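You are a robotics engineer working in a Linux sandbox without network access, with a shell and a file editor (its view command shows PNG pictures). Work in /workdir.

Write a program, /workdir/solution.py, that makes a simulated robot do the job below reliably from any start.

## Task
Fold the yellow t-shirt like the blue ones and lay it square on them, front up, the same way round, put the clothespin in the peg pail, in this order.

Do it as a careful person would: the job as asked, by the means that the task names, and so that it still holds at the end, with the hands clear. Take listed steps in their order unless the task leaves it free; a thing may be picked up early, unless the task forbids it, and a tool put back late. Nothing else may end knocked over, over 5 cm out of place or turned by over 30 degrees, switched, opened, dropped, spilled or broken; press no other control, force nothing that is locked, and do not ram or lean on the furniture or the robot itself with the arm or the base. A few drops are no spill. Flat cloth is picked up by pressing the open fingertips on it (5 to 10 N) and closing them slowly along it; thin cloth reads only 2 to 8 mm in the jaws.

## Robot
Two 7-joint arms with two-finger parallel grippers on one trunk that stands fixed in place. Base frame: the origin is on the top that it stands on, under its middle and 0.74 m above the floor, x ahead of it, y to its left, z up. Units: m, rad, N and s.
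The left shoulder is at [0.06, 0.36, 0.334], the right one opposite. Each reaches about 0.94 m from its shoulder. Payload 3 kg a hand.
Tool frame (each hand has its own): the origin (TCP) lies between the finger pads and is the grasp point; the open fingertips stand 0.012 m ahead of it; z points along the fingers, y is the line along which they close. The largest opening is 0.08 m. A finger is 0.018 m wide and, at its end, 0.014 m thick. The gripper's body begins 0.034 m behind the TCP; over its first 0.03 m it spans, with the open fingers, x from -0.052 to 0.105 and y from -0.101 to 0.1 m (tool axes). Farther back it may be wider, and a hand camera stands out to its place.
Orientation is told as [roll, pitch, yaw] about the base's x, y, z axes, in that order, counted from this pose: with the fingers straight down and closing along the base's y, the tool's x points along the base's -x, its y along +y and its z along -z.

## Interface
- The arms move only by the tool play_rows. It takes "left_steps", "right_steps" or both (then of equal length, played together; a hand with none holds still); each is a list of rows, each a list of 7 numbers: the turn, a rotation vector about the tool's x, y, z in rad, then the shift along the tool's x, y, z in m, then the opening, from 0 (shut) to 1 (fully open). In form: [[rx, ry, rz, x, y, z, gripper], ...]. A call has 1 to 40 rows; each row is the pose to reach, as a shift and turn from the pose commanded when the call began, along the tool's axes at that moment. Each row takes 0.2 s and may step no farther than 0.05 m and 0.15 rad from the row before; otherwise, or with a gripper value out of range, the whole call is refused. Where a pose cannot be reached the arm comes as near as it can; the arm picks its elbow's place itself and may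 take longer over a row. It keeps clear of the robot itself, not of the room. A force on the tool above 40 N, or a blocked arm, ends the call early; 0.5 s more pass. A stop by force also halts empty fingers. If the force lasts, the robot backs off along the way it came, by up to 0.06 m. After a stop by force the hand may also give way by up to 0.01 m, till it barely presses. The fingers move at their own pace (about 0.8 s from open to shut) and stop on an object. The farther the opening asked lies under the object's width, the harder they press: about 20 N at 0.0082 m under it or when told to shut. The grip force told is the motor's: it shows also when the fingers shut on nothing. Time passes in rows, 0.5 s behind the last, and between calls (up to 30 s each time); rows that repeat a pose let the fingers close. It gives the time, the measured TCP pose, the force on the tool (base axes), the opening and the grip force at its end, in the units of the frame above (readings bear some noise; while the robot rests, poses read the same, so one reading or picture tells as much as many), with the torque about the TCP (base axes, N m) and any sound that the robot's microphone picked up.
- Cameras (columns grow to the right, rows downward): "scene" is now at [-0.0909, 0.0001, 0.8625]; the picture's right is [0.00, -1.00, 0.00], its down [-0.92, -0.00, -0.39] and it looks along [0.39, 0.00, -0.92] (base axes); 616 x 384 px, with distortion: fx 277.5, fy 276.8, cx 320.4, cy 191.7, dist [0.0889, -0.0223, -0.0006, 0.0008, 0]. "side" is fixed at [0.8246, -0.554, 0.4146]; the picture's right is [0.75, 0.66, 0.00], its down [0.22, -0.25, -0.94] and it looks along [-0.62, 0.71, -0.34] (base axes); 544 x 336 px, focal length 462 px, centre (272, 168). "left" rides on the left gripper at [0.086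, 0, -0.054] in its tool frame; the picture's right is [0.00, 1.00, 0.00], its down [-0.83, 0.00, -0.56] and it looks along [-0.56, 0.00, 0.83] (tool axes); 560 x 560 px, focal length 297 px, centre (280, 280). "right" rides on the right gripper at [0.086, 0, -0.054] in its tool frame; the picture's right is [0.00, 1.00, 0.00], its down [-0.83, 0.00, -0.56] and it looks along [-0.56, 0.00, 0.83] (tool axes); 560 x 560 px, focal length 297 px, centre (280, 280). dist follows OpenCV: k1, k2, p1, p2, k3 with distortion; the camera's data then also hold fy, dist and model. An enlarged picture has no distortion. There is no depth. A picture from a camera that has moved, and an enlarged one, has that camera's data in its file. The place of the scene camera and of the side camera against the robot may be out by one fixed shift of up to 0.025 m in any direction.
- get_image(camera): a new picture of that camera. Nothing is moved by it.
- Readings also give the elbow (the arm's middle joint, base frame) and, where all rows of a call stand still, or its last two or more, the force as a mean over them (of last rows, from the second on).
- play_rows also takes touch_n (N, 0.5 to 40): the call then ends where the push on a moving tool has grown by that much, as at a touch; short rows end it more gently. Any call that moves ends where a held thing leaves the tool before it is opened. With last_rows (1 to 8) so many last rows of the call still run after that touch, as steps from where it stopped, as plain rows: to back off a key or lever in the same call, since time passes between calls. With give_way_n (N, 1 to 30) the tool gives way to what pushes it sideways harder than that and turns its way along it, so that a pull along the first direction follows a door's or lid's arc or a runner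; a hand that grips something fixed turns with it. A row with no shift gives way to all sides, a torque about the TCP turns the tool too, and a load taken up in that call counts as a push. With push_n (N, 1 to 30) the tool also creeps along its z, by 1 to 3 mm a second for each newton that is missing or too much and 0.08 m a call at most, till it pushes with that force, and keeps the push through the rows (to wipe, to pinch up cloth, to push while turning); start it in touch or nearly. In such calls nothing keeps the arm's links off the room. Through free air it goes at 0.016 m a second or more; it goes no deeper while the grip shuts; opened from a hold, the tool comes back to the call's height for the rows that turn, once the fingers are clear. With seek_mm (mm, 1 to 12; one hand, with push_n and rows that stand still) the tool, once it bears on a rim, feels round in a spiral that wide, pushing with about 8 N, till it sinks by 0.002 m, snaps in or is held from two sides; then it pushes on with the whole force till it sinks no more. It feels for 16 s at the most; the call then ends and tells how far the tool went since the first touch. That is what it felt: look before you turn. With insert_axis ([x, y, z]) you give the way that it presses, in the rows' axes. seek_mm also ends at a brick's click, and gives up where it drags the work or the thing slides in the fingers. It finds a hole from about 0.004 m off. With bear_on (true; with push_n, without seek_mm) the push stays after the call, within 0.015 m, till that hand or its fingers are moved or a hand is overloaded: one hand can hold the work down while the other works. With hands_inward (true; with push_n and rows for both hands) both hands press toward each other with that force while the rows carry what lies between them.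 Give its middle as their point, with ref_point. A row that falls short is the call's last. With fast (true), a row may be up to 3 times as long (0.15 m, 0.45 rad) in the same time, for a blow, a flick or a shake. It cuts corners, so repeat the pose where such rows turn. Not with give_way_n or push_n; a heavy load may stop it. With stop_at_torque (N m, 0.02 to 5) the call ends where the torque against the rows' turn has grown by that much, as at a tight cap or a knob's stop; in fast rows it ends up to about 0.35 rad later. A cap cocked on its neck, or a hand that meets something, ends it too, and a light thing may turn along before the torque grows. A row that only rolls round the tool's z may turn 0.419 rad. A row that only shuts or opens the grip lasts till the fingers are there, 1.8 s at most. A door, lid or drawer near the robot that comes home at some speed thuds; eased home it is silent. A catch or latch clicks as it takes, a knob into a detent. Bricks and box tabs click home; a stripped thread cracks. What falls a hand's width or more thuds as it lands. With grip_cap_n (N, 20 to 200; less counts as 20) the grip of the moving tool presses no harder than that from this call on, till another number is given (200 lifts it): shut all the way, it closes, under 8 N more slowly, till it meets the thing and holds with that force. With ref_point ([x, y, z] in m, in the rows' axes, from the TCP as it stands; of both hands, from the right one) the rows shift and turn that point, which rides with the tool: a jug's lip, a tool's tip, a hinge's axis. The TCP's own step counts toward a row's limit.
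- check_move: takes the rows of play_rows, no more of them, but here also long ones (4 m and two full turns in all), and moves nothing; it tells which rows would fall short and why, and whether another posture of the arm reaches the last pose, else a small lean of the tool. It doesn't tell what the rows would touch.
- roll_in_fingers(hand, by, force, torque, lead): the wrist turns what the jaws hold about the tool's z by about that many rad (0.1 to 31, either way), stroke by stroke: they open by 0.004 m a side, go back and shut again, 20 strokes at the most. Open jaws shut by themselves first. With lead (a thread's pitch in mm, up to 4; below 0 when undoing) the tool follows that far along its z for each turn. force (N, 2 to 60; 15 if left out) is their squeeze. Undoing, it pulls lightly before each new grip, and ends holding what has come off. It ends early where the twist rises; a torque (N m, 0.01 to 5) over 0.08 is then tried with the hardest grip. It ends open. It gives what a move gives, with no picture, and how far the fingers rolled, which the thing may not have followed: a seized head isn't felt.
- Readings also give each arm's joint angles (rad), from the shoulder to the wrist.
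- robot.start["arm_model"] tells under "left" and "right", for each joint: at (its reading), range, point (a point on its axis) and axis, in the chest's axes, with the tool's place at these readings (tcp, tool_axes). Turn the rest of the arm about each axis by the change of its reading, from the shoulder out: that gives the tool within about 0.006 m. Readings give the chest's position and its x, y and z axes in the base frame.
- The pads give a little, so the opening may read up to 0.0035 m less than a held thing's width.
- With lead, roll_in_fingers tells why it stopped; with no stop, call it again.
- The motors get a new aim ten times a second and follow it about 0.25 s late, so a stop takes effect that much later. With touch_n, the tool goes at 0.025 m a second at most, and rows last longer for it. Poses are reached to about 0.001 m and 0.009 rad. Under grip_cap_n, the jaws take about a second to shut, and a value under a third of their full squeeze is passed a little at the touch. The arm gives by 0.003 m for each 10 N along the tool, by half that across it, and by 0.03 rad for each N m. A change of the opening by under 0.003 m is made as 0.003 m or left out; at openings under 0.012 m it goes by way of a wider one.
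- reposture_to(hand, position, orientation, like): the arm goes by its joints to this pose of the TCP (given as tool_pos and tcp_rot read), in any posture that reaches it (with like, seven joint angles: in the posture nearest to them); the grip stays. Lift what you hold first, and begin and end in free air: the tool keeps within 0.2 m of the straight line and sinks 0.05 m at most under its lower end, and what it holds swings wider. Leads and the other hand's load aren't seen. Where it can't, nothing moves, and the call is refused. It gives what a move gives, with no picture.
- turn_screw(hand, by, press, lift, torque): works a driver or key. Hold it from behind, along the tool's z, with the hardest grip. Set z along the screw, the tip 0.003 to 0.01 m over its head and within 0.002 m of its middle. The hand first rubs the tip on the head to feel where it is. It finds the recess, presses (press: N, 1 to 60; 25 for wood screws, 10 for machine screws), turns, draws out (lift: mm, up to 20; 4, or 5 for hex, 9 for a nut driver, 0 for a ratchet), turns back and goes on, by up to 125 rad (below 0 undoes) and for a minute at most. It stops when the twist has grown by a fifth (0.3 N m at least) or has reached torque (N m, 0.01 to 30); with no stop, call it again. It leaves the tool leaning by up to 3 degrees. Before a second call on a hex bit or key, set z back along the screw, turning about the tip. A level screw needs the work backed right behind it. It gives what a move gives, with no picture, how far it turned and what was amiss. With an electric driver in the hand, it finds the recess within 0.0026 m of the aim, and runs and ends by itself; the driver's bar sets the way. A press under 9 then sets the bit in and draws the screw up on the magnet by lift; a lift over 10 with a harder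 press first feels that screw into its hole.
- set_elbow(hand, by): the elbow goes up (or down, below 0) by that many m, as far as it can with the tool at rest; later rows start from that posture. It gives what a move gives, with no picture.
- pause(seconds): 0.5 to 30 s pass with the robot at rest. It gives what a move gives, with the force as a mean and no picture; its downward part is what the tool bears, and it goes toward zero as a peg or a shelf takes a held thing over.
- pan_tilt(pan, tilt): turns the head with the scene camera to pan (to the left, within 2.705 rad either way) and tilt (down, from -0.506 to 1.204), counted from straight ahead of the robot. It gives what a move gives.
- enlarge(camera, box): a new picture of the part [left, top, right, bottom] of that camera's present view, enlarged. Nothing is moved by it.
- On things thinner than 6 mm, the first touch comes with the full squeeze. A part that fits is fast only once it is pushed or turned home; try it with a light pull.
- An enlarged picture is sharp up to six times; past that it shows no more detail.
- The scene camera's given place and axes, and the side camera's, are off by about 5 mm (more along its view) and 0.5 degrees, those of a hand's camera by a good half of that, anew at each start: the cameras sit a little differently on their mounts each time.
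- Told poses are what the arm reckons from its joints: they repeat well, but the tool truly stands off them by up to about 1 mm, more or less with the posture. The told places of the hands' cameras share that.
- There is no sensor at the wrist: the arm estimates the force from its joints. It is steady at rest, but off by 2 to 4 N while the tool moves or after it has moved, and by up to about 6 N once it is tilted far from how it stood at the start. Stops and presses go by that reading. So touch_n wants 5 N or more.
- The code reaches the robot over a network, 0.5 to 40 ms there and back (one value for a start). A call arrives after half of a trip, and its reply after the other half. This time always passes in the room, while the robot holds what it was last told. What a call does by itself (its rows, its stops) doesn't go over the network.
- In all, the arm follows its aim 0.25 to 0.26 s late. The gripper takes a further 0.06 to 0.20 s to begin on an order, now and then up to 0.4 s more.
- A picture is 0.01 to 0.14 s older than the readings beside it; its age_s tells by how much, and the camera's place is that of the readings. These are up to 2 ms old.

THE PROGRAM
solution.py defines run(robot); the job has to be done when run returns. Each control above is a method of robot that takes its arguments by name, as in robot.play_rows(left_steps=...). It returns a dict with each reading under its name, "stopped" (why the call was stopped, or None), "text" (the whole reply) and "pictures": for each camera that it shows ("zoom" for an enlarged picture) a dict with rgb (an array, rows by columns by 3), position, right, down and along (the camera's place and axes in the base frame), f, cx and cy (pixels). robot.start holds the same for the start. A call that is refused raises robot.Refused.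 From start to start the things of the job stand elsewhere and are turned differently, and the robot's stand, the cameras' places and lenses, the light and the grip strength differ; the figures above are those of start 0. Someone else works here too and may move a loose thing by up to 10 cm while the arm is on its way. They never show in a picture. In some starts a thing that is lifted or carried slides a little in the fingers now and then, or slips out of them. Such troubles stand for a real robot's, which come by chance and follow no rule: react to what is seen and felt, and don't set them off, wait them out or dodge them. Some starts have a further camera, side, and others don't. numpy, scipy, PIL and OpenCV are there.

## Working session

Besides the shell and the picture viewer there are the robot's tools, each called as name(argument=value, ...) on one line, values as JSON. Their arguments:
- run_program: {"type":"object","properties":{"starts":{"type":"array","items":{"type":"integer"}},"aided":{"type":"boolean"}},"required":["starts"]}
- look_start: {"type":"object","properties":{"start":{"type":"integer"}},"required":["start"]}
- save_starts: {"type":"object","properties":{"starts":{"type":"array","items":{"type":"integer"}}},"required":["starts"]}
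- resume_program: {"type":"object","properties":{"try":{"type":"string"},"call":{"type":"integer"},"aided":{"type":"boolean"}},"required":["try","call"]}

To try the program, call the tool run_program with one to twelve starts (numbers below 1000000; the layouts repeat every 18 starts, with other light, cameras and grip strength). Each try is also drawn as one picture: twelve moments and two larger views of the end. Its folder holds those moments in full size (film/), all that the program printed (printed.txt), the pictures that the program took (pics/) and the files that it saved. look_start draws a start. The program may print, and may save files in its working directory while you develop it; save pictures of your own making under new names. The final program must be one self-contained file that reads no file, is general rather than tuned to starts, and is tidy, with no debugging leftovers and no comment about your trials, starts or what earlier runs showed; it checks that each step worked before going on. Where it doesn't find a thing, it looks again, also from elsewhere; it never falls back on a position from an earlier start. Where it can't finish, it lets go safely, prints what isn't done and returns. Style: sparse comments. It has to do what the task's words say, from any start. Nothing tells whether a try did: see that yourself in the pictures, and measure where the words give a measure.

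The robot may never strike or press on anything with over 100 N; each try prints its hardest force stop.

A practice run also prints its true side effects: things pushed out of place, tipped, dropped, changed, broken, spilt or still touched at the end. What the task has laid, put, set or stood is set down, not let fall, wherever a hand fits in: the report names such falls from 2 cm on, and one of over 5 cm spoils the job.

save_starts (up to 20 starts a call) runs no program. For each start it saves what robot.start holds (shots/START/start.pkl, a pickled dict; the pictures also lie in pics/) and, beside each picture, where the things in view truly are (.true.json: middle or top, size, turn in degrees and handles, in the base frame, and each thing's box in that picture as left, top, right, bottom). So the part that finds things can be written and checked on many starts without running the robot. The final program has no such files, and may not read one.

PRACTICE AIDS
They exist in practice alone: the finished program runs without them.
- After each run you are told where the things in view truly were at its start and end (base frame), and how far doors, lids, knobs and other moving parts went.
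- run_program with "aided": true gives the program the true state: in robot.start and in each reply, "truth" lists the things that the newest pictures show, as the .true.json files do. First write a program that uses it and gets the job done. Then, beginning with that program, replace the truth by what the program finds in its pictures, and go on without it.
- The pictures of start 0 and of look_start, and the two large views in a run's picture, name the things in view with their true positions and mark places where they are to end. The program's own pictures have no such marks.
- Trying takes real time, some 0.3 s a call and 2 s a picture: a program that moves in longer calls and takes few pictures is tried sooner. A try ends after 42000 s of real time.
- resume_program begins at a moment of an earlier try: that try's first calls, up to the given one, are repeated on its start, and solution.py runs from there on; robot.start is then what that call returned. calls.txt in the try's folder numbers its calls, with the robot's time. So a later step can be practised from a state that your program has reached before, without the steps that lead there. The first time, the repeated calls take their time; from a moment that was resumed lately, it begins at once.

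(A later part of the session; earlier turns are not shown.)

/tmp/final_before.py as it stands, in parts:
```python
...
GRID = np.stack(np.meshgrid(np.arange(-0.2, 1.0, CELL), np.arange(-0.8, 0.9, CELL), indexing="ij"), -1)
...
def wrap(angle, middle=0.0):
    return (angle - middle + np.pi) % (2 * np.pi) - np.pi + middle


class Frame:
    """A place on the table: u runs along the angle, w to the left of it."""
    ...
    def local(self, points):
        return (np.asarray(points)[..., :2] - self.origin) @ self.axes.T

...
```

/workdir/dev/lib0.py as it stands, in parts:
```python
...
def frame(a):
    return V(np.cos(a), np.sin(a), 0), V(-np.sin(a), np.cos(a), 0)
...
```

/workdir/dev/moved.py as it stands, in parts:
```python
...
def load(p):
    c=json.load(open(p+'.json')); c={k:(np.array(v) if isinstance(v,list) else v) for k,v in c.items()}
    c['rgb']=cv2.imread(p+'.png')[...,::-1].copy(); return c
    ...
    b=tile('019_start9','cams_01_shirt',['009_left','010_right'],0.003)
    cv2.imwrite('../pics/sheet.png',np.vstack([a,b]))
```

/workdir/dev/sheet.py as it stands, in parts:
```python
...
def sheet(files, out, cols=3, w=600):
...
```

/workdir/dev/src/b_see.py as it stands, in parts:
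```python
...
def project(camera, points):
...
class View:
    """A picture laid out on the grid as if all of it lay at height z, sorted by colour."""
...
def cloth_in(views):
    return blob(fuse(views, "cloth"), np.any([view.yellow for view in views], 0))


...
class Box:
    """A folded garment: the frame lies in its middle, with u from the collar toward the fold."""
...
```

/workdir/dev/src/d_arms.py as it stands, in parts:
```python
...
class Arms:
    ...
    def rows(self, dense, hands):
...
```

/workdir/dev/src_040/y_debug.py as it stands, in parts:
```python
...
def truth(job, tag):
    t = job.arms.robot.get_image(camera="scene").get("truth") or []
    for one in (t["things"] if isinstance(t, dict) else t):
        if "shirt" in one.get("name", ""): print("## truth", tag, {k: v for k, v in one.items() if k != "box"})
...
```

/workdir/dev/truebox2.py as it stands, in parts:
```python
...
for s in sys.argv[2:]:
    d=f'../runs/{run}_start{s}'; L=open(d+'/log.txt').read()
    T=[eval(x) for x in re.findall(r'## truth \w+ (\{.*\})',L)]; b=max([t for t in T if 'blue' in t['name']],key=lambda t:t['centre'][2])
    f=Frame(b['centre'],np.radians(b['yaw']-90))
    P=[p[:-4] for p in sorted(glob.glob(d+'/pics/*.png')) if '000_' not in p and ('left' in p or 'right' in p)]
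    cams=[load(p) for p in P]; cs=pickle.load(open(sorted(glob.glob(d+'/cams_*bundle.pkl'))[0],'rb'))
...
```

run_program(starts=[108,109,110,111,112,113,114,115,116,117,118,119], aided=false)

```text
start 108: the program ran to its end; ended at 190 s after 118 calls; force stops 0; side effects: none; picture: runs/042_start108/film.png
truly, at the start (base frame, m): small yellow t-shirt middle [0.354, -0.155, 0.002], its own corners (two of the hem, then the upper outer ends) [[0.605, -0.291, 0.002], [0.563, 0.039, 0.002], [0.208, 0.081, 0.003], [0.272, -0.419, 0.003]], the middle of its top edge [0.153, -0.18, 0.002], 100% lying open; clothespin middle [0.006, 0.215, 0.005], turned -131.0 degrees; peg pail middle [0.199, 0.224, 0.043], turned 154.0 degrees; small folded blue t-shirt middle [0.488, 0.245, 0.031], turned 86.0 degrees; small folded blue t-shirt middle [0.478, 0.246, 0.01], turned 83.0 degrees
truly, at the end (base frame, m): small yellow t-shirt middle [0.498, 0.238, 0.054], its own corners (two of the hem, then the upper outer ends) [[0.399, 0.203, 0.057], [0.399, 0.253, 0.048], [0.47, 0.166, 0.058], [0.5, 0.282, 0.054]], the middle of its top edge [0.392, 0.233, 0.052], 25% lying open; clothespin middle [0.204, 0.222, 0.009], turned -64.0 degrees; peg pail middle [0.199, 0.224, 0.043], turned 154.0 degrees; small folded blue t-shirt middle [0.488, 0.245, 0.031], turned 86.0 degrees; small folded blue t-shirt middle [0.478, 0.246, 0.01], turned 83.0 degrees
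done: the shirt lies square on the pile
done: the clothespin is in the pail

start 109: the program ran to its end; ended at 188 s after 115 calls; force stops 0; side effects: none; picture: runs/042_start109/film.png
truly, at the start (base frame, m): small yellow t-shirt middle [0.376, -0.198, 0.002], its own corners (two of the hem, then the upper outer ends) [[0.607, -0.365, 0.002], [0.608, -0.032, 0.002], [0.262, 0.055, 0.003], [0.261, -0.45, 0.003]], the middle of its top edge [0.173, -0.197, 0.002], 100% lying open; clothespin middle [0.085, 0.127, 0.005], turned -64.0 degrees; peg pail middle [0.218, 0.263, 0.043], turned -6.0 degrees; small folded blue t-shirt middle [0.485, 0.231, 0.031], turned 102.0 degrees; small folded blue t-shirt middle [0.475, 0.219, 0.01], turned 99.0 degrees
truly, at the end (base frame, m): small yellow t-shirt middle [0.492, 0.226, 0.055], its own corners (two of the hem, then the upper outer ends) [[0.409, 0.198, 0.056], [0.403, 0.224, 0.055], [0.467, 0.162, 0.057], [0.493, 0.223, 0.049]], the middle of its top edge [0.398, 0.205, 0.043], 25% lying open; clothespin middle [0.215, 0.27, 0.009], turned -60.0 degrees; peg pail middle [0.218, 0.263, 0.043], turned -6.0 degrees; small folded blue t-shirt middle [0.485, 0.231, 0.031], turned 102.0 degrees; small folded blue t-shirt middle [0.475, 0.219, 0.01], turned 99.0 degrees
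done: the shirt lies square on the pile
done: the clothespin is in the pail

start 110: the program ran to its end; ended at 171 s after 108 calls; force stops 0; side effects: none; picture: runs/042_start110/film.png
truly, at the start (base frame, m): small yellow t-shirt middle [0.318, 0.097, 0.002], its own corners (two of the hem, then the upper outer ends) [[0.352, -0.187, 0.002], [0.597, 0.038, 0.002], [0.427, 0.351, 0.003], [0.055, 0.011, 0.003]], the middle of its top edge [0.181, 0.246, 0.002], 100% lying open; clothespin middle [0.26, 0.461, 0.005], turned 21.0 degrees; peg pail middle [0.48, 0.533, 0.043], turned 44.0 degrees; small folded blue t-shirt middle [0.659, 0.339, 0.031], turned 59.0 degrees; small folded blue t-shirt middle [0.643, 0.337, 0.01], turned 56.0 degrees
truly, at the end (base frame, m): small yellow t-shirt middle [0.677, 0.323, 0.056], its own corners (two of the hem, then the upper outer ends) [[0.591, 0.353, 0.053], [0.611, 0.372, 0.053], [0.646, 0.324, 0.049], [0.675, 0.396, 0.06]], the middle of its top edge [0.603, 0.389, 0.043], 25% lying open; clothespin middle [0.487, 0.529, 0.01], turned 38.0 degrees; peg pail middle [0.48, 0.533, 0.043], turned 44.0 degrees; small folded blue t-shirt middle [0.659, 0.339, 0.031], turned 59.0 degrees; small folded blue t-shirt middle [0.643, 0.337, 0.01], turned 56.0 degrees
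done: the shirt lies square on the pile
done: the clothespin is in the pail

start 111: the program ran to its end; ended at 200 s after 115 calls; force stops 0; side effects: none; picture: runs/042_start111/film.png
truly, at the start (base frame, m): small yellow t-shirt middle [0.374, -0.154, 0.002], its own corners (two of the hem, then the upper outer ends) [[0.576, -0.356, 0.002], [0.629, -0.027, 0.002], [0.301, 0.113, 0.003], [0.22, -0.385, 0.003]], the middle of its top edge [0.174, -0.122, 0.002], 100% lying open; clothespin middle [0.002, 0.194, 0.005], turned 46.0 degrees; peg pail middle [0.248, 0.343, 0.043], turned 65.0 degrees; small folded blue t-shirt middle [0.515, 0.28, 0.031], turned 81.0 degrees; small folded blue t-shirt middle [0.505, 0.284, 0.01], turned 79.0 degrees
truly, at the end (base frame, m): small yellow t-shirt middle [0.527, 0.273, 0.054], its own corners (two of the hem, then the upper outer ends) [[0.425, 0.266, 0.053], [0.437, 0.311, 0.048], [0.49, 0.219, 0.056], [0.527, 0.321, 0.05]], the middle of its top edge [0.434, 0.286, 0.058], 25% lying open; clothespin middle [0.25, 0.344, 0.009], turned 149.0 degrees; peg pail middle [0.248, 0.343, 0.043], turned 65.0 degrees; small folded blue t-shirt middle [0.515, 0.28, 0.031], turned 81.0 degrees; small folded blue t-shirt middle [0.505, 0.284, 0.01], turned 79.0 degrees
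done: the shirt lies square on the pile
done: the clothespin is in the pail

start 112: the program ran to its end; ended at 246 s after 150 calls; force stops 0; side effects: none; picture: runs/042_start112/film.png
truly, at the start (base frame, m): small yellow t-shirt middle [0.395, -0.056, 0.002], its own corners (two of the hem, then the upper outer ends) [[0.628, -0.221, 0.002], [0.625, 0.112, 0.002], [0.279, 0.195, 0.003], [0.282, -0.309, 0.003]], the middle of its top edge [0.192, -0.057, 0.002], 100% lying open; clothespin middle [0.031, 0.178, 0.005], turned -93.0 degrees; peg pail middle [0.252, 0.304, 0.043], turned 170.0 degrees; small folded blue t-shirt middle [0.493, 0.416, 0.031], turned 99.0 degrees; small folded blue t-shirt middle [0.482, 0.405, 0.01], turned 96.0 degrees
truly, at the end (base frame, m): small yellow t-shirt middle [0.509, 0.416, 0.055], its own corners (two of the hem, then the upper outer ends) [[0.415, 0.394, 0.053], [0.415, 0.423, 0.05], [0.507, 0.339, 0.059], [0.497, 0.465, 0.051]], the middle of its top edge [0.409, 0.388, 0.052], 25% lying open; clothespin middle [0.255, 0.303, 0.009], turned -14.0 degrees; peg pail middle [0.252, 0.304, 0.043], turned 170.0 degrees; small folded blue t-shirt middle [0.493, 0.416, 0.031], turned 99.0 degrees; small folded blue t-shirt middle [0.482, 0.405, 0.01], turned 96.0 degrees
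lay on pile: the lower layers stayed behind
done: the shirt lies square on the pile
done: the clothespin is in the pail

start 113: the program ran to its end; ended at 203 s after 110 calls; force stops 0; side effects: none; picture: runs/042_start113/film.png
truly, at the start (base frame, m): small yellow t-shirt middle [0.36, -0.145, 0.002], its own corners (two of the hem, then the upper outer ends) [[0.613, -0.277, 0.002], [0.566, 0.053, 0.002], [0.211, 0.089, 0.003], [0.282, -0.411, 0.003]], the middle of its top edge [0.159, -0.173, 0.002], 100% lying open; clothespin middle [0.077, 0.225, 0.005], turned 90.0 degrees; peg pail middle [0.209, 0.248, 0.043], turned -83.0 degrees; small folded blue t-shirt middle [0.496, 0.315, 0.031], turned 76.0 degrees; small folded blue t-shirt middle [0.487, 0.315, 0.01], turned 74.0 degrees
truly, at the end (base frame, m): small yellow t-shirt middle [0.502, 0.309, 0.055], its own corners (two of the hem, then the upper outer ends) [[0.41, 0.321, 0.055], [0.41, 0.34, 0.046], [0.462, 0.255, 0.057], [0.51, 0.295, 0.051]], the middle of its top edge [0.398, 0.332, 0.054], 24% lying open; clothespin middle [0.216, 0.251, 0.009], turned 120.0 degrees; peg pail middle [0.209, 0.248, 0.043], turned -83.0 degrees; small folded blue t-shirt middle [0.496, 0.315, 0.031], turned 76.0 degrees; small folded blue t-shirt middle [0.487, 0.315, 0.01], turned 74.0 degrees
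done: the shirt lies square on the pile
done: the clothespin is in the pail

start 114: the program ran to its end; ended at 180 s after 112 calls; force stops 1, the hardest at 40 N; side effects: none; picture: runs/042_start114/film.png
truly, at the start (base frame, m): small yellow t-shirt middle [0.39, -0.174, 0.002], its own corners (two of the hem, then the upper outer ends) [[0.599, -0.368, 0.002], [0.64, -0.038, 0.002], [0.307, 0.09, 0.003], [0.245, -0.41, 0.003]], the middle of its top edge [0.189, -0.149, 0.002], 100% lying open; clothespin middle [0.171, 0.106, 0.005], turned -157.0 degrees; peg pail middle [0.197, 0.24, 0.043], turned 158.0 degrees; small folded blue t-shirt middle [0.445, 0.286, 0.031], turned 90.0 degrees; small folded blue t-shirt middle [0.435, 0.283, 0.01], turned 88.0 degrees
truly, at the end (base frame, m): small yellow t-shirt middle [0.455, 0.284, 0.054], its own corners (two of the hem, then the upper outer ends) [[0.358, 0.263, 0.051], [0.354, 0.297, 0.048], [0.433, 0.225, 0.055], [0.451, 0.327, 0.05]], the middle of its top edge [0.349, 0.272, 0.06], 26% lying open; clothespin middle [0.208, 0.242, 0.01], turned -64.0 degrees; peg pail middle [0.197, 0.24, 0.043], turned 158.0 degrees; small folded blue t-shirt middle [0.445, 0.286, 0.031], turned 90.0 degrees; small folded blue t-shirt middle [0.435, 0.283, 0.01], turned 88.0 degrees
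done: the shirt lies square on the pile
done: the clothespin is in the pail

start 115: the program ran to its end; ended at 203 s after 111 calls; force stops 0; side effects: none; picture: runs/042_start115/film.png
truly, at the start (base frame, m): small yellow t-shirt middle [0.339, 0.109, 0.002], its own corners (two of the hem, then the upper outer ends) [[0.408, -0.168, 0.002], [0.623, 0.086, 0.002], [0.414, 0.375, 0.003], [0.089, -0.01, 0.003]], the middle of its top edge [0.184, 0.24, 0.002], 100% lying open; clothespin middle [0.219, 0.595, 0.005], turned 127.0 degrees; peg pail middle [0.41, 0.525, 0.043], turned -109.0 degrees
truly, at the end (base frame, m): small yellow t-shirt middle [0.708, 0.359, 0.054], its own corners (two of the hem, then the upper outer ends) [[0.621, 0.387, 0.049], [0.642, 0.424, 0.06], [0.673, 0.321, 0.05], [0.715, 0.425, 0.062]], the middle of its top edge [0.623, 0.422, 0.043], 26% lying open; clothespin middle [0.404, 0.516, 0.009], turned 24.0 degrees; peg pail middle [0.41, 0.525, 0.043], turned -109.0 degrees; small folded blue t-shirt middle [0.703, 0.369, 0.031], turned 57.0 degrees; small folded blue t-shirt middle [0.687, 0.368, 0.01], turned 54.0 degrees
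done: the shirt lies square on the pile
done: the clothespin is in the pail

start 116: the program ran to its end; ended at 253 s after 144 calls; force stops 0; side effects: none; picture: runs/042_start116/film.png
truly, at the start (base frame, m): small yellow t-shirt middle [0.385, -0.174, 0.002], its own corners (two of the hem, then the upper outer ends) [[0.623, -0.331, 0.002], [0.609, 0.002, 0.002], [0.26, 0.073, 0.003], [0.281, -0.431, 0.003]], the middle of its top edge [0.182, -0.183, 0.002], 100% lying open; clothespin middle [0.127, 0.07, 0.005], turned -74.0 degrees; peg pail middle [0.232, 0.306, 0.043], turned -82.0 degrees; small folded blue t-shirt middle [0.48, 0.317, 0.031], turned 62.0 degrees; small folded blue t-shirt middle [0.471, 0.313, 0.01], turned 59.0 degrees
truly, at the end (base frame, m): small yellow t-shirt middle [0.494, 0.308, 0.058], its own corners (two of the hem, then the upper outer ends) [[0.489, 0.378, 0.043], [0.408, 0.37, 0.055], [0.424, 0.261, 0.047], [0.518, 0.339, 0.06]], the middle of its top edge [0.41, 0.357, 0.044], 24% lying open; clothespin middle [0.234, 0.304, 0.009], turned -32.0 degrees; peg pail middle [0.232, 0.306, 0.043], turned -82.0 degrees; small folded blue t-shirt middle [0.48, 0.317, 0.031], turned 62.0 degrees; small folded blue t-shirt middle [0.471, 0.313, 0.01], turned 59.0 degrees
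done: the shirt lies square on the pile
put away: a move was stopped: stopped in row 13 (left hand): the arm was blocked (arm near the other arm); the commanded pose is now the measured one
done: the clothespin is in the pail

start 117: the program ran to its end; ended at 184 s after 110 calls; force stops 0; side effects: none; picture: runs/042_start117/film.png
truly, at the start (base frame, m): small yellow t-shirt middle [0.354, -0.138, 0.002], its own corners (two of the hem, then the upper outer ends) [[0.59, -0.299, 0.002], [0.581, 0.034, 0.002], [0.233, 0.111, 0.003], [0.246, -0.393, 0.003]], the middle of its top edge [0.151, -0.143, 0.002], 100% lying open; clothespin middle [0.152, 0.052, 0.005], turned 74.0 degrees; peg pail middle [0.195, 0.238, 0.043], turned -44.0 degrees; small folded blue t-shirt middle [0.502, 0.29, 0.031], turned 100.0 degrees; small folded blue t-shirt middle [0.491, 0.278, 0.01], turned 98.0 degrees
truly, at the end (base frame, m): small yellow t-shirt middle [0.514, 0.289, 0.054], its own corners (two of the hem, then the upper outer ends) [[0.434, 0.251, 0.054], [0.424, 0.295, 0.049], [0.497, 0.222, 0.055], [0.525, 0.264, 0.05]], the middle of its top edge [0.424, 0.27, 0.043], 25% lying open; clothespin middle [0.2, 0.234, 0.009], turned 125.0 degrees; peg pail middle [0.195, 0.238, 0.043], turned -44.0 degrees; small folded blue t-shirt middle [0.502, 0.29, 0.031], turned 100.0 degrees; small folded blue t-shirt middle [0.491, 0.278, 0.01], turned 98.0 degrees
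done: the shirt lies square on the pile
done: the clothespin is in the pail

start 118: the program ran to its end; ended at 202 s after 116 calls; force stops 0; side effects: none; picture: runs/042_start118/film.png
truly, at the start (base frame, m): small yellow t-shirt middle [0.339, 0.105, 0.002], its own corners (two of the hem, then the upper outer ends) [[0.385, -0.177, 0.002], [0.621, 0.058, 0.002], [0.437, 0.364, 0.003], [0.08, 0.008, 0.003]], the middle of its top edge [0.196, 0.248, 0.002], 100% lying open; clothespin middle [0.298, 0.483, 0.005], turned -27.0 degrees; peg pail middle [0.406, 0.596, 0.043], turned 78.0 degrees; small folded blue t-shirt middle [0.604, 0.413, 0.031], turned 30.0 degrees; small folded blue t-shirt middle [0.598, 0.42, 0.01], turned 28.0 degrees
truly, at the end (base frame, m): small yellow t-shirt middle [0.601, 0.4, 0.055], its own corners (two of the hem, then the upper outer ends) [[0.545, 0.46, 0.053], [0.571, 0.483, 0.056], [0.622, 0.401, 0.051], [0.644, 0.459, 0.055]], the middle of its top edge [0.558, 0.499, 0.048], 24% lying open; clothespin middle [0.408, 0.597, 0.01], turned 43.0 degrees; peg pail middle [0.406, 0.596, 0.043], turned 78.0 degrees; small folded blue t-shirt middle [0.604, 0.413, 0.031], turned 30.0 degrees; small folded blue t-shirt middle [0.598, 0.42, 0.01], turned 28.0 degrees
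done: the shirt lies square on the pile
done: the clothespin is in the pail

start 119: the program ran to its end; ended at 190 s after 116 calls; force stops 0; side effects: none; picture: runs/042_start119/film.png
truly, at the start (base frame, m): small yellow t-shirt middle [0.317, 0.119, 0.002], its own corners (two of the hem, then the upper outer ends) [[0.393, -0.157, 0.002], [0.602, 0.103, 0.002], [0.387, 0.387, 0.003], [0.07, -0.006, 0.003]], the middle of its top edge [0.16, 0.246, 0.002], 100% lying open; clothespin middle [0.28, 0.48, 0.005], turned 73.0 degrees; peg pail middle [0.493, 0.562, 0.043], turned 46.0 degrees; small folded blue t-shirt middle [0.684, 0.401, 0.031], turned 67.0 degrees; small folded blue t-shirt middle [0.672, 0.401, 0.01], turned 64.0 degrees
truly, at the end (base frame, m): small yellow t-shirt middle [0.693, 0.392, 0.055], its own corners (two of the hem, then the upper outer ends) [[0.6, 0.408, 0.049], [0.613, 0.446, 0.058], [0.7, 0.38, 0.048], [0.679, 0.461, 0.056]], the middle of its top edge [0.595, 0.429, 0.052], 25% lying open; clothespin middle [0.497, 0.562, 0.009], turned 32.0 degrees; peg pail middle [0.493, 0.562, 0.043], turned 46.0 degrees; small folded blue t-shirt middle [0.684, 0.401, 0.031], turned 67.0 degrees; small folded blue t-shirt middle [0.672, 0.401, 0.01], turned 64.0 degrees
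done: the shirt lies square on the pile
done: the clothespin is in the pail
```

```bash
cd /workdir/dev; cat > verify.py <<'E'
from moved import *
import re,sys,cam as C
run=sys.argv[1]; rows=[]
def rect(c,f,z,R=0.145,N=420):
    s=np.linspace(-R,R,N); P=f.origin+s[:,None,None]*f.axes[0]+s[None,:,None]*f.axes[1]
    im=cv2.remap(c['rgb'],project(c,np.dstack([P,np.full(P.shape[:2],z)])),None,cv2.INTER_CUBIC)[...,::-1].copy()
    im=np.clip(255*(im/255.)**0.7,0,255).astype(np.uint8)
    k=lambda v:int(round((v+R)/(2*R)*(N-1)))
    cv2.rectangle(im,(k(-0.0945),k(-0.1145)),(k(0.0945),k(0.1145)),(0,0,255),1); return im
for s in sys.argv[2:]:
    d=f'../runs/{run}_start{s}'; b=C.truth(int(s)%18).get('pile')
    f=Frame(b['centre'],np.radians(b['yaw']-90))
    P=[p[:-4] for p in sorted(glob.glob(d+'/pics/*.png')) if '000_' not in p]
    k=next(i for i,p in enumerate(P) if 'scene' in p and int(p.split('/')[-1][:3])>50)
    laid=[load(p) for p in P[k-2:k]]
    box=Box(cloth_in([View(c,0.054) for c in laid]),f.angle); off=f.local(box.frame.origin)
    print(s,'size diff %+.3f %+.3f'%(box.length-0.229,box.width-0.189),'edges collar %+.3f fold %+.3f sides %+.3f %+.3f'%(box.length/2-off[0]-0.1145,box.length/2+off[0]-0.1145,box.width/2+off[1]-0.0945,box.width/2-off[1]-0.0945),'turn %+.1f'%np.degrees(wrap(box.frame.angle-f.angle)),'out %.3f'%(np.abs(f.local(GRID[box.mask]))-[0.1145,0.0945]).max())
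    im=np.hstack([rect(c,f,0.056,N=300) for c in laid]); cv2.putText(im,s,(5,22),0,0.8,(0,255,255),2); rows.append(im)
rows+=[rows[0]*0]*(-len(rows)%3)
cv2.imwrite('../pics/sheet.png',np.vstack([np.hstack(rows[i:i+3]) for i in range(0,len(rows),3)]))
E
python verify.py 042 108 109 110 111 112 113 114 115 116 117 118 119
```

```text
108 size diff -0.012 -0.009 edges collar -0.006 fold -0.005 sides -0.015 +0.006 turn -0.7 out 0.011
109 size diff -0.020 -0.006 edges collar -0.011 fold -0.008 sides -0.007 +0.000 turn -1.9 out 0.007
110 size diff -0.011 -0.011 edges collar -0.023 fold +0.012 sides -0.015 +0.004 turn -0.9 out 0.012
111 size diff -0.017 -0.006 edges collar -0.013 fold -0.004 sides -0.006 -0.001 turn -0.6 out 0.004
112 size diff -0.019 -0.003 edges collar -0.017 fold -0.002 sides -0.006 +0.002 turn +0.8 out 0.006
113 size diff -0.020 -0.015 edges collar -0.014 fold -0.006 sides -0.010 -0.005 turn +0.3 out 0.001
114 size diff -0.017 -0.003 edges collar -0.012 fold -0.005 sides -0.000 -0.002 turn +1.7 out 0.004
115 size diff -0.012 -0.000 edges collar -0.007 fold -0.004 sides -0.010 +0.010 turn +2.3 out 0.012
116 size diff -0.022 -0.010 edges collar -0.017 fold -0.005 sides -0.011 +0.001 turn -6.7 out 0.012
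117 size diff -0.020 -0.004 edges collar -0.016 fold -0.004 sides -0.003 -0.001 turn +1.5 out 0.005
118 size diff -0.017 -0.013 edges collar -0.011 fold -0.006 sides -0.022 +0.008 turn -2.1 out 0.018
119 size diff -0.016 -0.013 edges collar -0.012 fold -0.003 sides -0.013 +0.001 turn +3.2 out 0.002
```

View /workdir/pics/sheet.png

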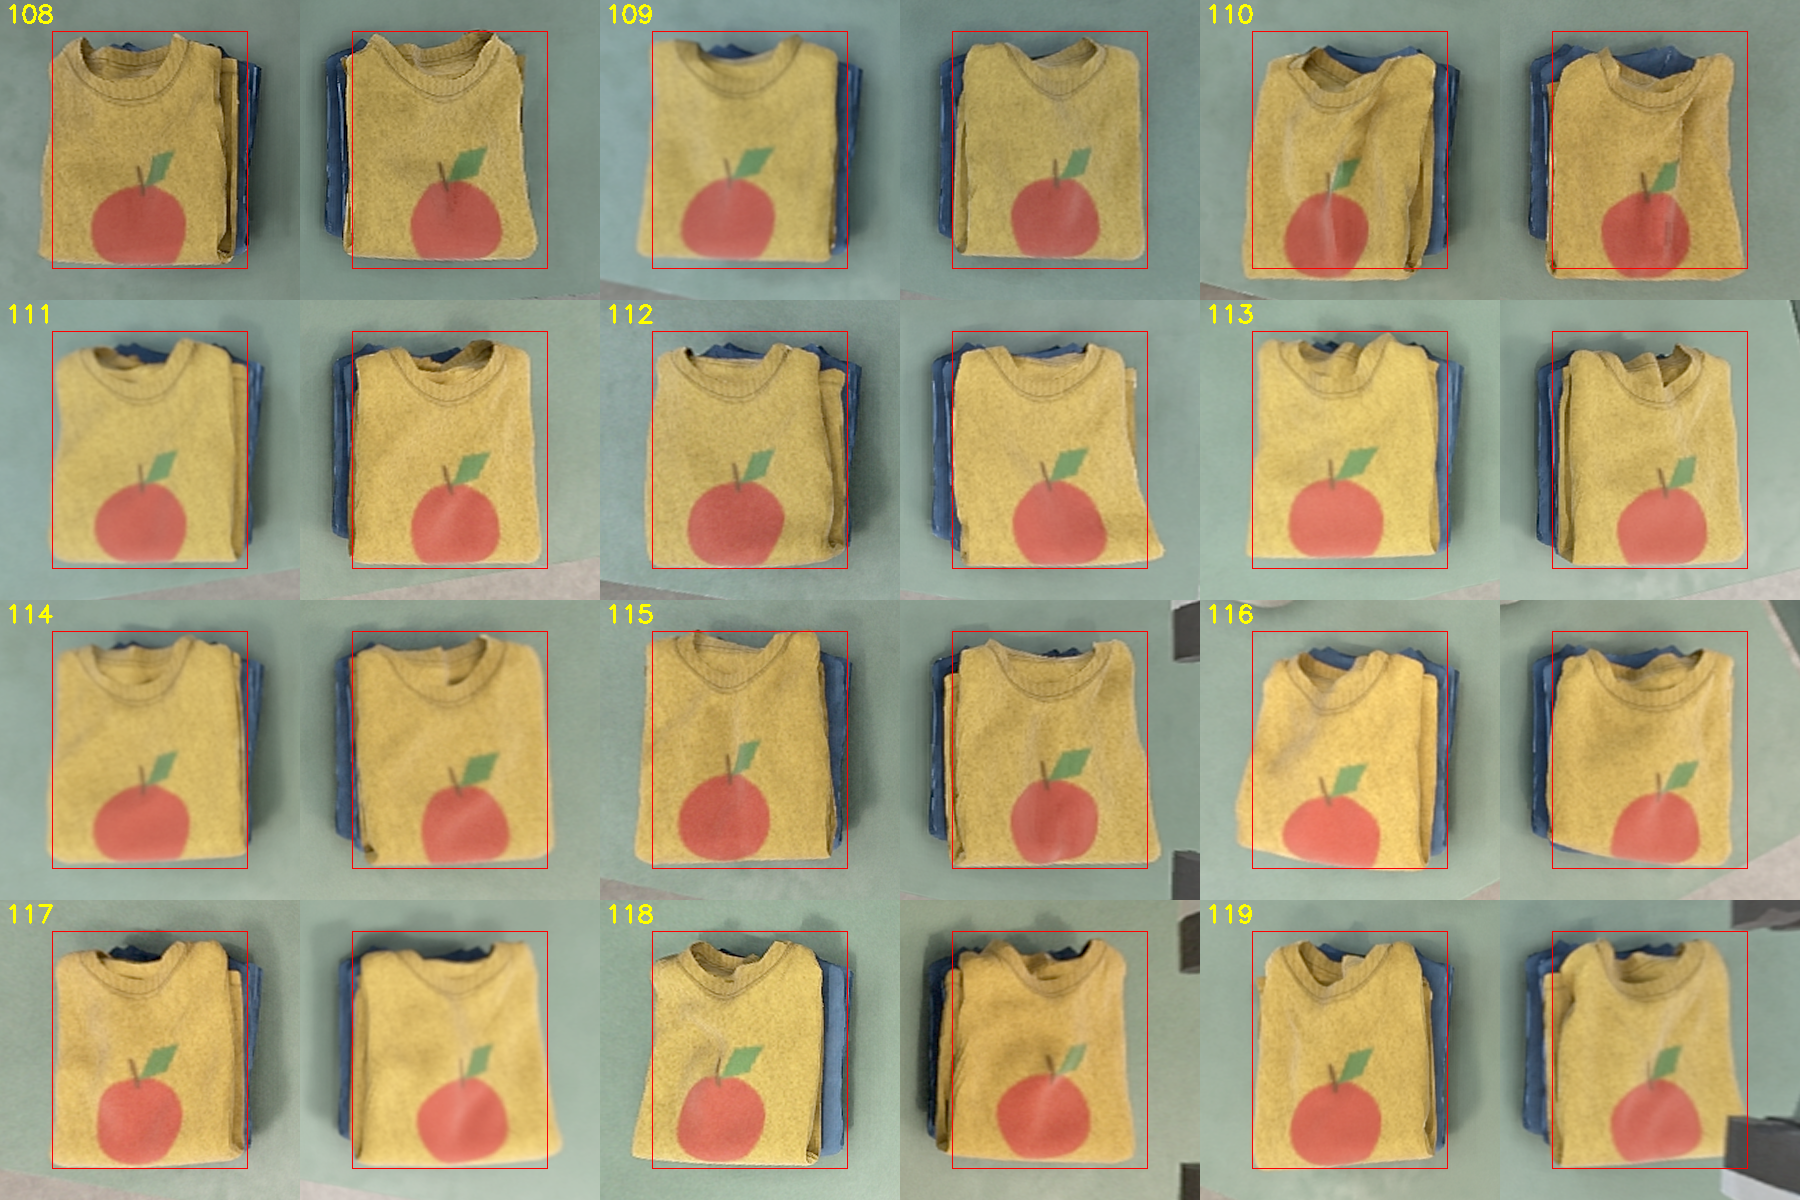

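```bash
cd /workdir/dev; for s in 116 112 114; do echo == $s; awk '{printf "%s:%s:%s ", $1,$2,substr($4,1,4)}' ../runs/042_start$s/calls.txt | sed 's/get_/g/g; s/play/P/g; s/chec/c/g; s/repo/R/g' | cut -c1-2200; echo; done; head -c 600 ../runs/042_start114/calls.txt | tail -c 200; ls ../runs/042_start114 ../runs/042_start114/film
```

```text
== 116
1:2.1:P 2:2.2:g 3:2.4:c 4:6.5:P 5:6.5:g 6:6.6:g 7:9.1:c 8:13.0:P 9:14.2:P 10:14.2:g 11:14.3:g 12:15.5:P 13:23.2:P 14:25.7:P 15:31.3:P 16:33.6:P 17:36.5:P 18:43.0:P 19:43.1:c 20:45.4:P 21:45.4:g 22:45.5:g 23:45.6:c 24:47.4:P 25:48.8:P 26:48.8:g 27:48.9:g 28:50.7:P 29:58.3:P 30:62.0:P 31:64.0:P 32:64.1:c 33:66.7:P 34:66.7:g 35:66.8:g 36:67.0:c 37:72.4:P 38:72.4:c 39:74.3:P 40:74.3:g 41:74.4:g 42:76.1:P 43:83.4:P 44:87.6:P 45:92.3:P 46:93.2:P 47:94.1:P 48:98.0:R 49:102.3:R 50:106.5:P 51:106.5:g 52:106.6:g 53:110.6:R 54:112.3:R 55:112.3:c 56:116.8:P 57:116.9:g 58:117.0:g 59:117.1:c 60:118.8:P 61:118.8:c 62:120.5:P 63:120.5:g 64:120.6:g 65:121.9:P 66:124.2:P 67:124.2:c 68:125.7:P 69:125.7:g 70:125.8:g 71:128.0:P 72:131.3:P 73:131.3:g 74:131.4:g 75:131.8:c 76:134.9:P 77:134.9:g 78:135.0:g 79:137.8:P 80:138.1:c 81:140.6:P 82:140.6:g 83:140.7:g 84:142.5:P 85:150.8:P 86:150.9:c 87:152.6:P 88:152.6:g 89:152.7:g 90:157.6:P 91:157.6:g 92:157.7:g 93:157.7:g 94:163.2:R 95:168.0:R 96:170.6:R 97:170.9:c 98:175.2:P 99:175.2:g 100:175.4:c 101:176.5:P 102:177.8:P 103:179.1:P 104:181.8:P 105:185.0:R 106:185.2:c 107:189.3:P 108:190.4:P 109:191.1:R 110:194.1:R 111:194.8:R 112:198.5:P 113:200.4:P 114:201.7:P 115:202.7:P 116:203.8:P 117:204.5:R 118:206.1:R 119:213.0:P 120:213.0:g 121:213.0:g 122:213.0:g 123:218.5:R 124:223.3:R 125:226.5:R 126:226.9:c 127:229.8:P 128:229.8:g 129:229.9:c 130:231.1:P 131:232.4:P 132:233.5:P 133:236.2:P 134:239.4:R 135:239.6:c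 136:245.4:P 137:245.4:g 138:245.6:c 139:246.3:P 140:249.2:P 141:250.1:P 142:251.2:P 143:251.2:g 144:252.8:P 

== 112
1:3.0:P 2:3.0:g 3:3.2:c 4:7.5:P 5:7.5:g 6:7.6:g 7:10.6:c 8:14.4:P 9:15.7:P 10:15.7:g 11:15.8:g 12:17.2:P 13:20.3:P 14:23.0:P 15:28.7:P 16:31.0:P 17:34.1:P 18:36.0:P 19:36.0:c 20:39.1:P 21:39.1:g 22:39.2:g 23:39.4:c 24:41.1:P 25:43.1:P 26:43.1:g 27:43.2:g 28:45.2:P 29:48.5:P 30:51.0:P 31:54.9:P 32:56.8:P 33:57.9:P 34:58.8:P 35:62.0:R 36:65.6:R 37:70.9:P 38:70.9:g 39:71.0:g 40:71.2:c 41:76.6:P 42:76.6:c 43:77.9:P 44:77.9:g 45:78.0:g 46:79.7:P 47:87.4:P 48:91.6:P 49:95.8:P 50:97.0:P 51:98.6:P 52:102.8:R 53:106.3:R 54:109.8:P 55:109.9:g 56:110.0:g 57:113.3:R 58:116.4:R 59:116.4:c 60:120.9:P 61:120.9:g 62:121.0:g 63:121.2:c 64:122.9:P 65:122.9:c 66:124.6:P 67:124.6:g 68:124.7:g 69:125.9:P 70:128.0:P 71:128.1:c 72:129.5:P 73:129.5:g 74:129.6:g 75:131.4:P 76:140.1:P 77:142.0:P 78:143.7:P 79:145.1:P 80:148.4:R 81:152.3:R 82:152.3:c 83:156.4:P 84:156.4:g 85:156.5:g 86:160.5:R 87:164.3:R 88:164.3:c 89:168.8:P 90:168.9:g 91:168.9:g 92:169.1:c 93:170.8:P 94:170.8:c 95:172.4:P 96:172.5:g 97:172.5:g 98:173.8:P 99:176.4:P 100:176.5:c 101:178.0:P 102:178.0:g 103:178.1:g 104:180.1:P 105:183.8:P 106:183.8:g 107:183.9:g 108:184.4:c 109:187.1:P 110:187.1:g 111:187.2:g 112:190.0:P 113:190.3:c 114:193.4:P 115:193.5:g 116:193.5:g 117:195.4:P 118:199.5:P 119:199.5:c 120:201.3:P 121:201.4:g 122:201.5:g 123:205.3:P 124:205.3:g 125:205.3:g 126:205.4:g 127:210.8:R 128:215.9:R 129:218.5:R 130:218.8:c 131:224.0:P 132:224.0:g 133:224.2:c 134:225.3:P 135:226.6:P 136:228.1:P 137:231.6:P 138:234.2:R 139:234.4:c 140:238.1:P 141:238.1:g 142:238.3:c 143:239.0:P 144:241.9:P 145:242.8:P 146:243.9:P 147:244.0:g 148:245.6:P 

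== 114
1:2.2:P 2:2.2:g 3:2.4:c 4:6.5:P 5:6.5:g 6:6.6:g 7:9.3:c 8:13.4:P 9:14.6:P 10:14.7:g 11:14.7:g 12:15.9:P 13:18.0:P 14:21.1:P 15:23.9:P 16:30.0:P 17:32.3:P 18:35.4:P 19:37.3:P 20:37.4:c 21:40.4:P 22:40.5:g 23:40.6:g 24:40.7:c 25:43.2:P 26:45.1:P 27:45.1:g 28:45.2:g 29:47.0:P 30:56.1:P 31:59.8:P 32:61.8:P 33:61.8:c 34:63.7:P 35:63.7:g 36:63.8:g 37:63.9:c 38:69.2:P 39:69.3:c 40:70.6:P 41:70.6:g 42:70.7:g 43:72.3:P 44:75.0:P 45:79.4:P 46:83.7:P 47:84.6:P 48:85.5:P 49:89.6:R 50:93.8:R 51:97.9:P 52:97.9:g 53:98.0:g 54:101.3:R 55:103.0:R 56:103.0:c 57:107.7:P 58:107.7:g 59:107.8:g 60:107.9:c 61:109.7:P 62:109.7:c 63:111.4:P 64:111.4:g 65:111.5:g 66:112.7:P 67:115.4:P 68:115.4:c 69:116.7:P 70:116.8:g 71:116.9:g 72:118.7:P 73:121.6:P 74:121.6:g 75:121.7:g 76:122.2:c 77:124.6:P 78:124.7:g 79:124.7:g 80:126.6:P 81:135.1:P 82:135.1:c 83:136.8:P 84:136.8:g 85:136.9:g 86:141.8:P 87:141.8:g 88:141.8:g 89:141.8:g 90:147.2:R 91:152.1:R 92:154.6:R 93:154.9:c 94:154.9:c 95:158.2:P 96:158.3:g 97:158.4:c 98:159.5:P 99:160.8:P 100:162.0:P 101:164.8:P 102:168.0:R 103:168.2:c 104:172.7:P 105:172.7:g 106:172.8:c 107:173.6:P 108:176.5:P 109:177.4:P 110:178.5:P 111:178.5:g 112:180.1:P 

y_rows
22 40.5 s get_image
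23 40.6 s get_image
24 40.7 s check_move
25 43.2 s play_rows
26 45.1 s play_rows
27 45.1 s get_image
28 45.2 s get_image
29 47.0 s play_rows
30 56.1 s play_rows
31 59.8 s pl../runs/042_start114:
calls.txt
film
film.png
pics
printed.txt
solution.py

../runs/042_start114/film:
00_0s.png
01_9s.png
02_21s.png
03_40s.png
04_56s.png
05_69s.png
06_84s.png
07_98s.png
08_115s.png
09_142s.png
10_161s.png
11_180s.png
```

```bash
cd /workdir/dev; python - <<'E'
import cv2,glob,numpy as np
def g(s,n): return cv2.resize(cv2.imread(glob.glob(f'../runs/042_start{s}/pics/{n:03d}_*.png')[0]),(300,300),interpolation=cv2.INTER_AREA)
rows=[np.hstack([g(116,n) for n in (63,64,69,70,73,74)]),np.hstack([g(112,n) for n in (67,68,73,74,102,103)])]
cv2.imwrite('../pics/sheet.png',np.vstack(rows))
E
ls ../runs/042_start116/film
```

```text
00_0s.png
01_14s.png
02_37s.png
03_58s.png
04_83s.png
05_106s.png
06_119s.png
07_143s.png
08_168s.png
09_200s.png
10_226s.png
11_253s.pngTraceback (most recent call last):
  File "<stdin>", line 3, in <module>
  File "<stdin>", line 2, in g
IndexError: list index out of range
```

View /workdir/pics/sheet.png

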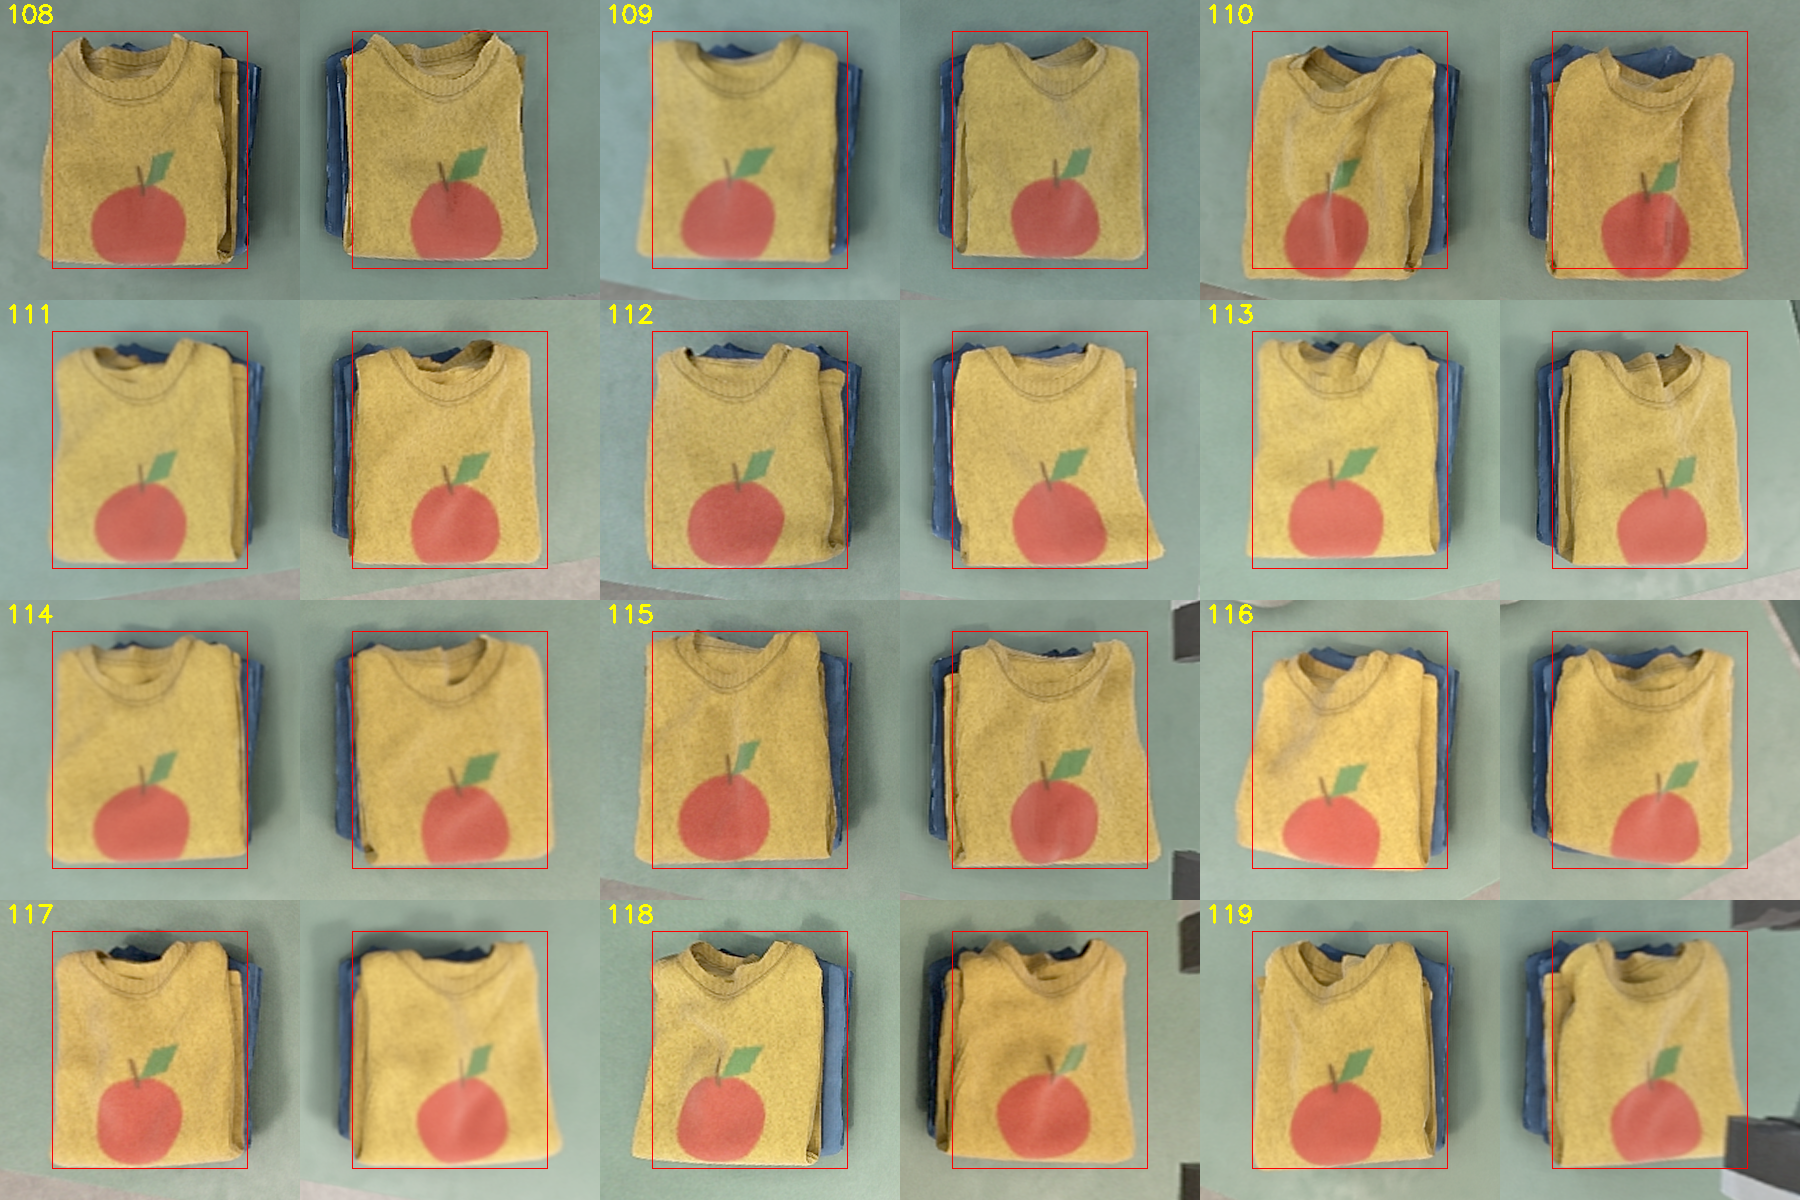

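```bash
cd /workdir/dev; cat > bycall.py <<'E'
import cv2,glob,sys,numpy as np
def path(run,s,n):
    d=f'/workdir/runs/{run}_start{s}'
    calls=[int(l.split()[0]) for l in open(d+'/calls.txt') if 'get_image' in l]
    P=[p for p in sorted(glob.glob(d+'/pics/*.png')) if '/000_' not in p]
    return P[calls.index(n)]
if __name__=='__main__':
    size=int(sys.argv[1]); rows=[]
    for spec in sys.argv[2:]:
        run,s,ns=spec.split(':'); rows.append(np.hstack([cv2.resize(cv2.imread(path(run,s,int(n))),(size,size),interpolation=cv2.INTER_AREA) for n in ns.split(',')]))
    cv2.imwrite('/workdir/pics/sheet.png',np.vstack(rows))
E
python bycall.py 290 042:116:63,64,69,70,73,74 042:112:67,68,73,74,102,103 && echo ok
```

```text
ok
```

View /workdir/pics/sheet.png

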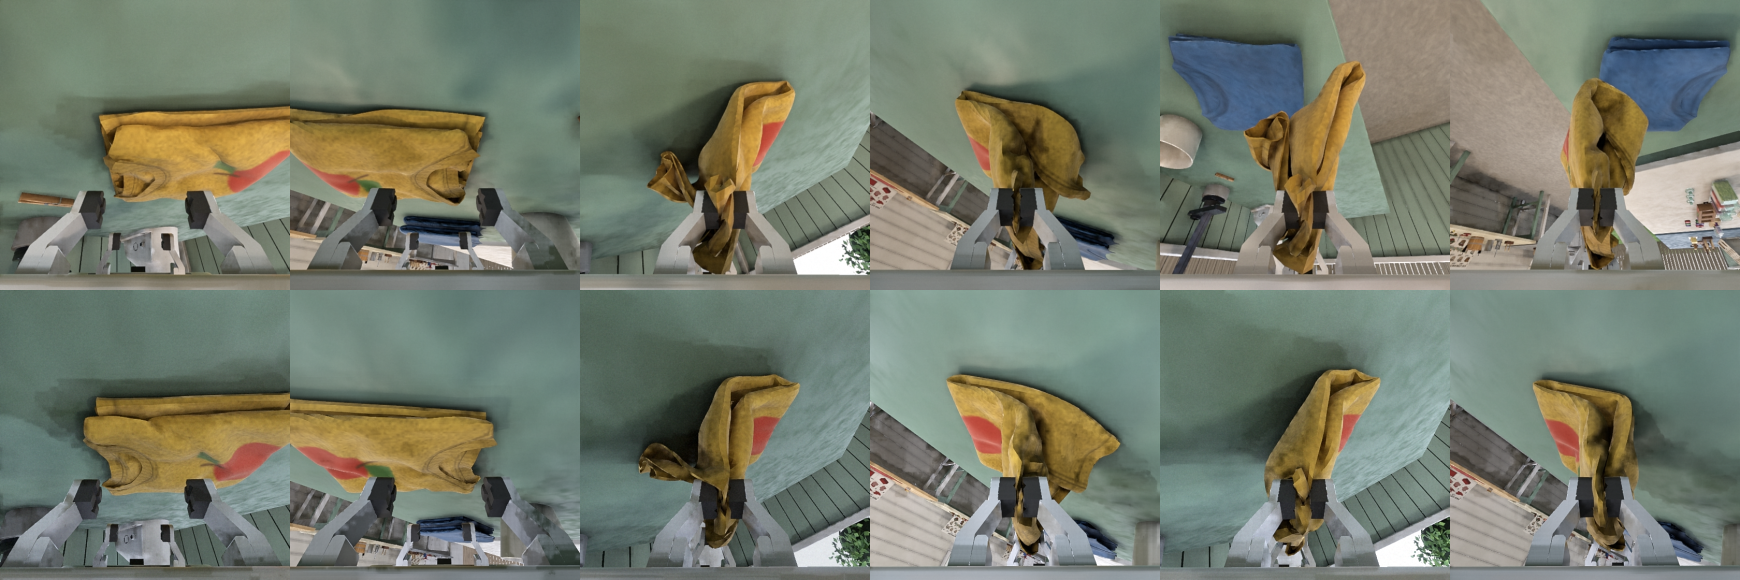

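```bash
cd /workdir/dev; cat layers3.py | head -30; head -12 layers2.py
```

```text
from hang import *
def tcp(c):
    r,d,a=c['right'],c['down'],c['along']
    x=-0.829*d-0.559*a; z=-0.559*d+0.829*a
    return c['position']-0.086*x+0.054*z
D=pickle.load(open('layers.pkl','rb')); T=[]
for e in D:
    f=Frame(*e['frame']); cs=[load(p) for p in e['peel']]; outer=np.mean([f.local(tcp(c))[0] for c in cs])-0.1; loc=f.local(GRID); r=[]; ims=[]
    for c,sign in zip(cs,(1,-1)):
        v=View(c,0.004); u=loc[...,0]-outer; w=sign*loc[...,1]; im=c['rgb'][...,::-1].copy()
        for hi,lo in ((0.07,0.0),(0.07,0.03),(0.085,0.03)):
            zone=v.seen&(u>-0.03)&(u<hi)&(w>lo)&(w<0.11); r.append(area(zone&v.yellow)*1e4)
        px=project(c,np.array([f.at(outer+a,sign*b,0.004) for a,b in ((-0.03,0.0),(0.07,0.0),(0.07,0.11),(-0.03,0.11))])); cv2.polylines(im,[px.astype(np.int32)],True,(0,0,255),2)
        ims.append(cv2.resize(im[100:440,:][:,::sign][:,:440],(264,204)))
    print(e['d'][8:].replace('_start',' '),np.round(r,1).tolist()) if max(r)>0 else 0
    im=np.hstack(ims); cv2.putText(im,e['d'][8:].replace('_start',' '),(3,16),0,0.6,(255,255,255),2); T.append(im)
T=T[-32:]; T+=[T[0]*0]*(-len(T)%4)
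cv2.imwrite('../pics/sheet.png',np.vstack([np.hstack(T[i:i+4]) for i in range(0,len(T),4)]))
from hang import *
def tcp(c):
    r,d,a=c['right'],c['down'],c['along']
    x=-0.829*d-0.559*a; z=-0.559*d+0.829*a
    return c['position']-0.086*x+0.054*z
out=[]
for d in sorted(glob.glob('../runs/02[3-9]_start*')+glob.glob('../runs/03[4-9]_start*')):
    if not os.path.exists(d+'/log.txt'): continue
    L=open(d+'/log.txt').read()
    if '## peel' not in L: continue
    m=re.findall(r'show \d+ bundle frame (\[.*?\]) (\S+)',L)[-1]
    out.append(dict(d=d,pinched=match(d,'pinched'),peel=match(d,'peel'),frame=(eval(m[0]),np.radians(float(m[1])))))
```

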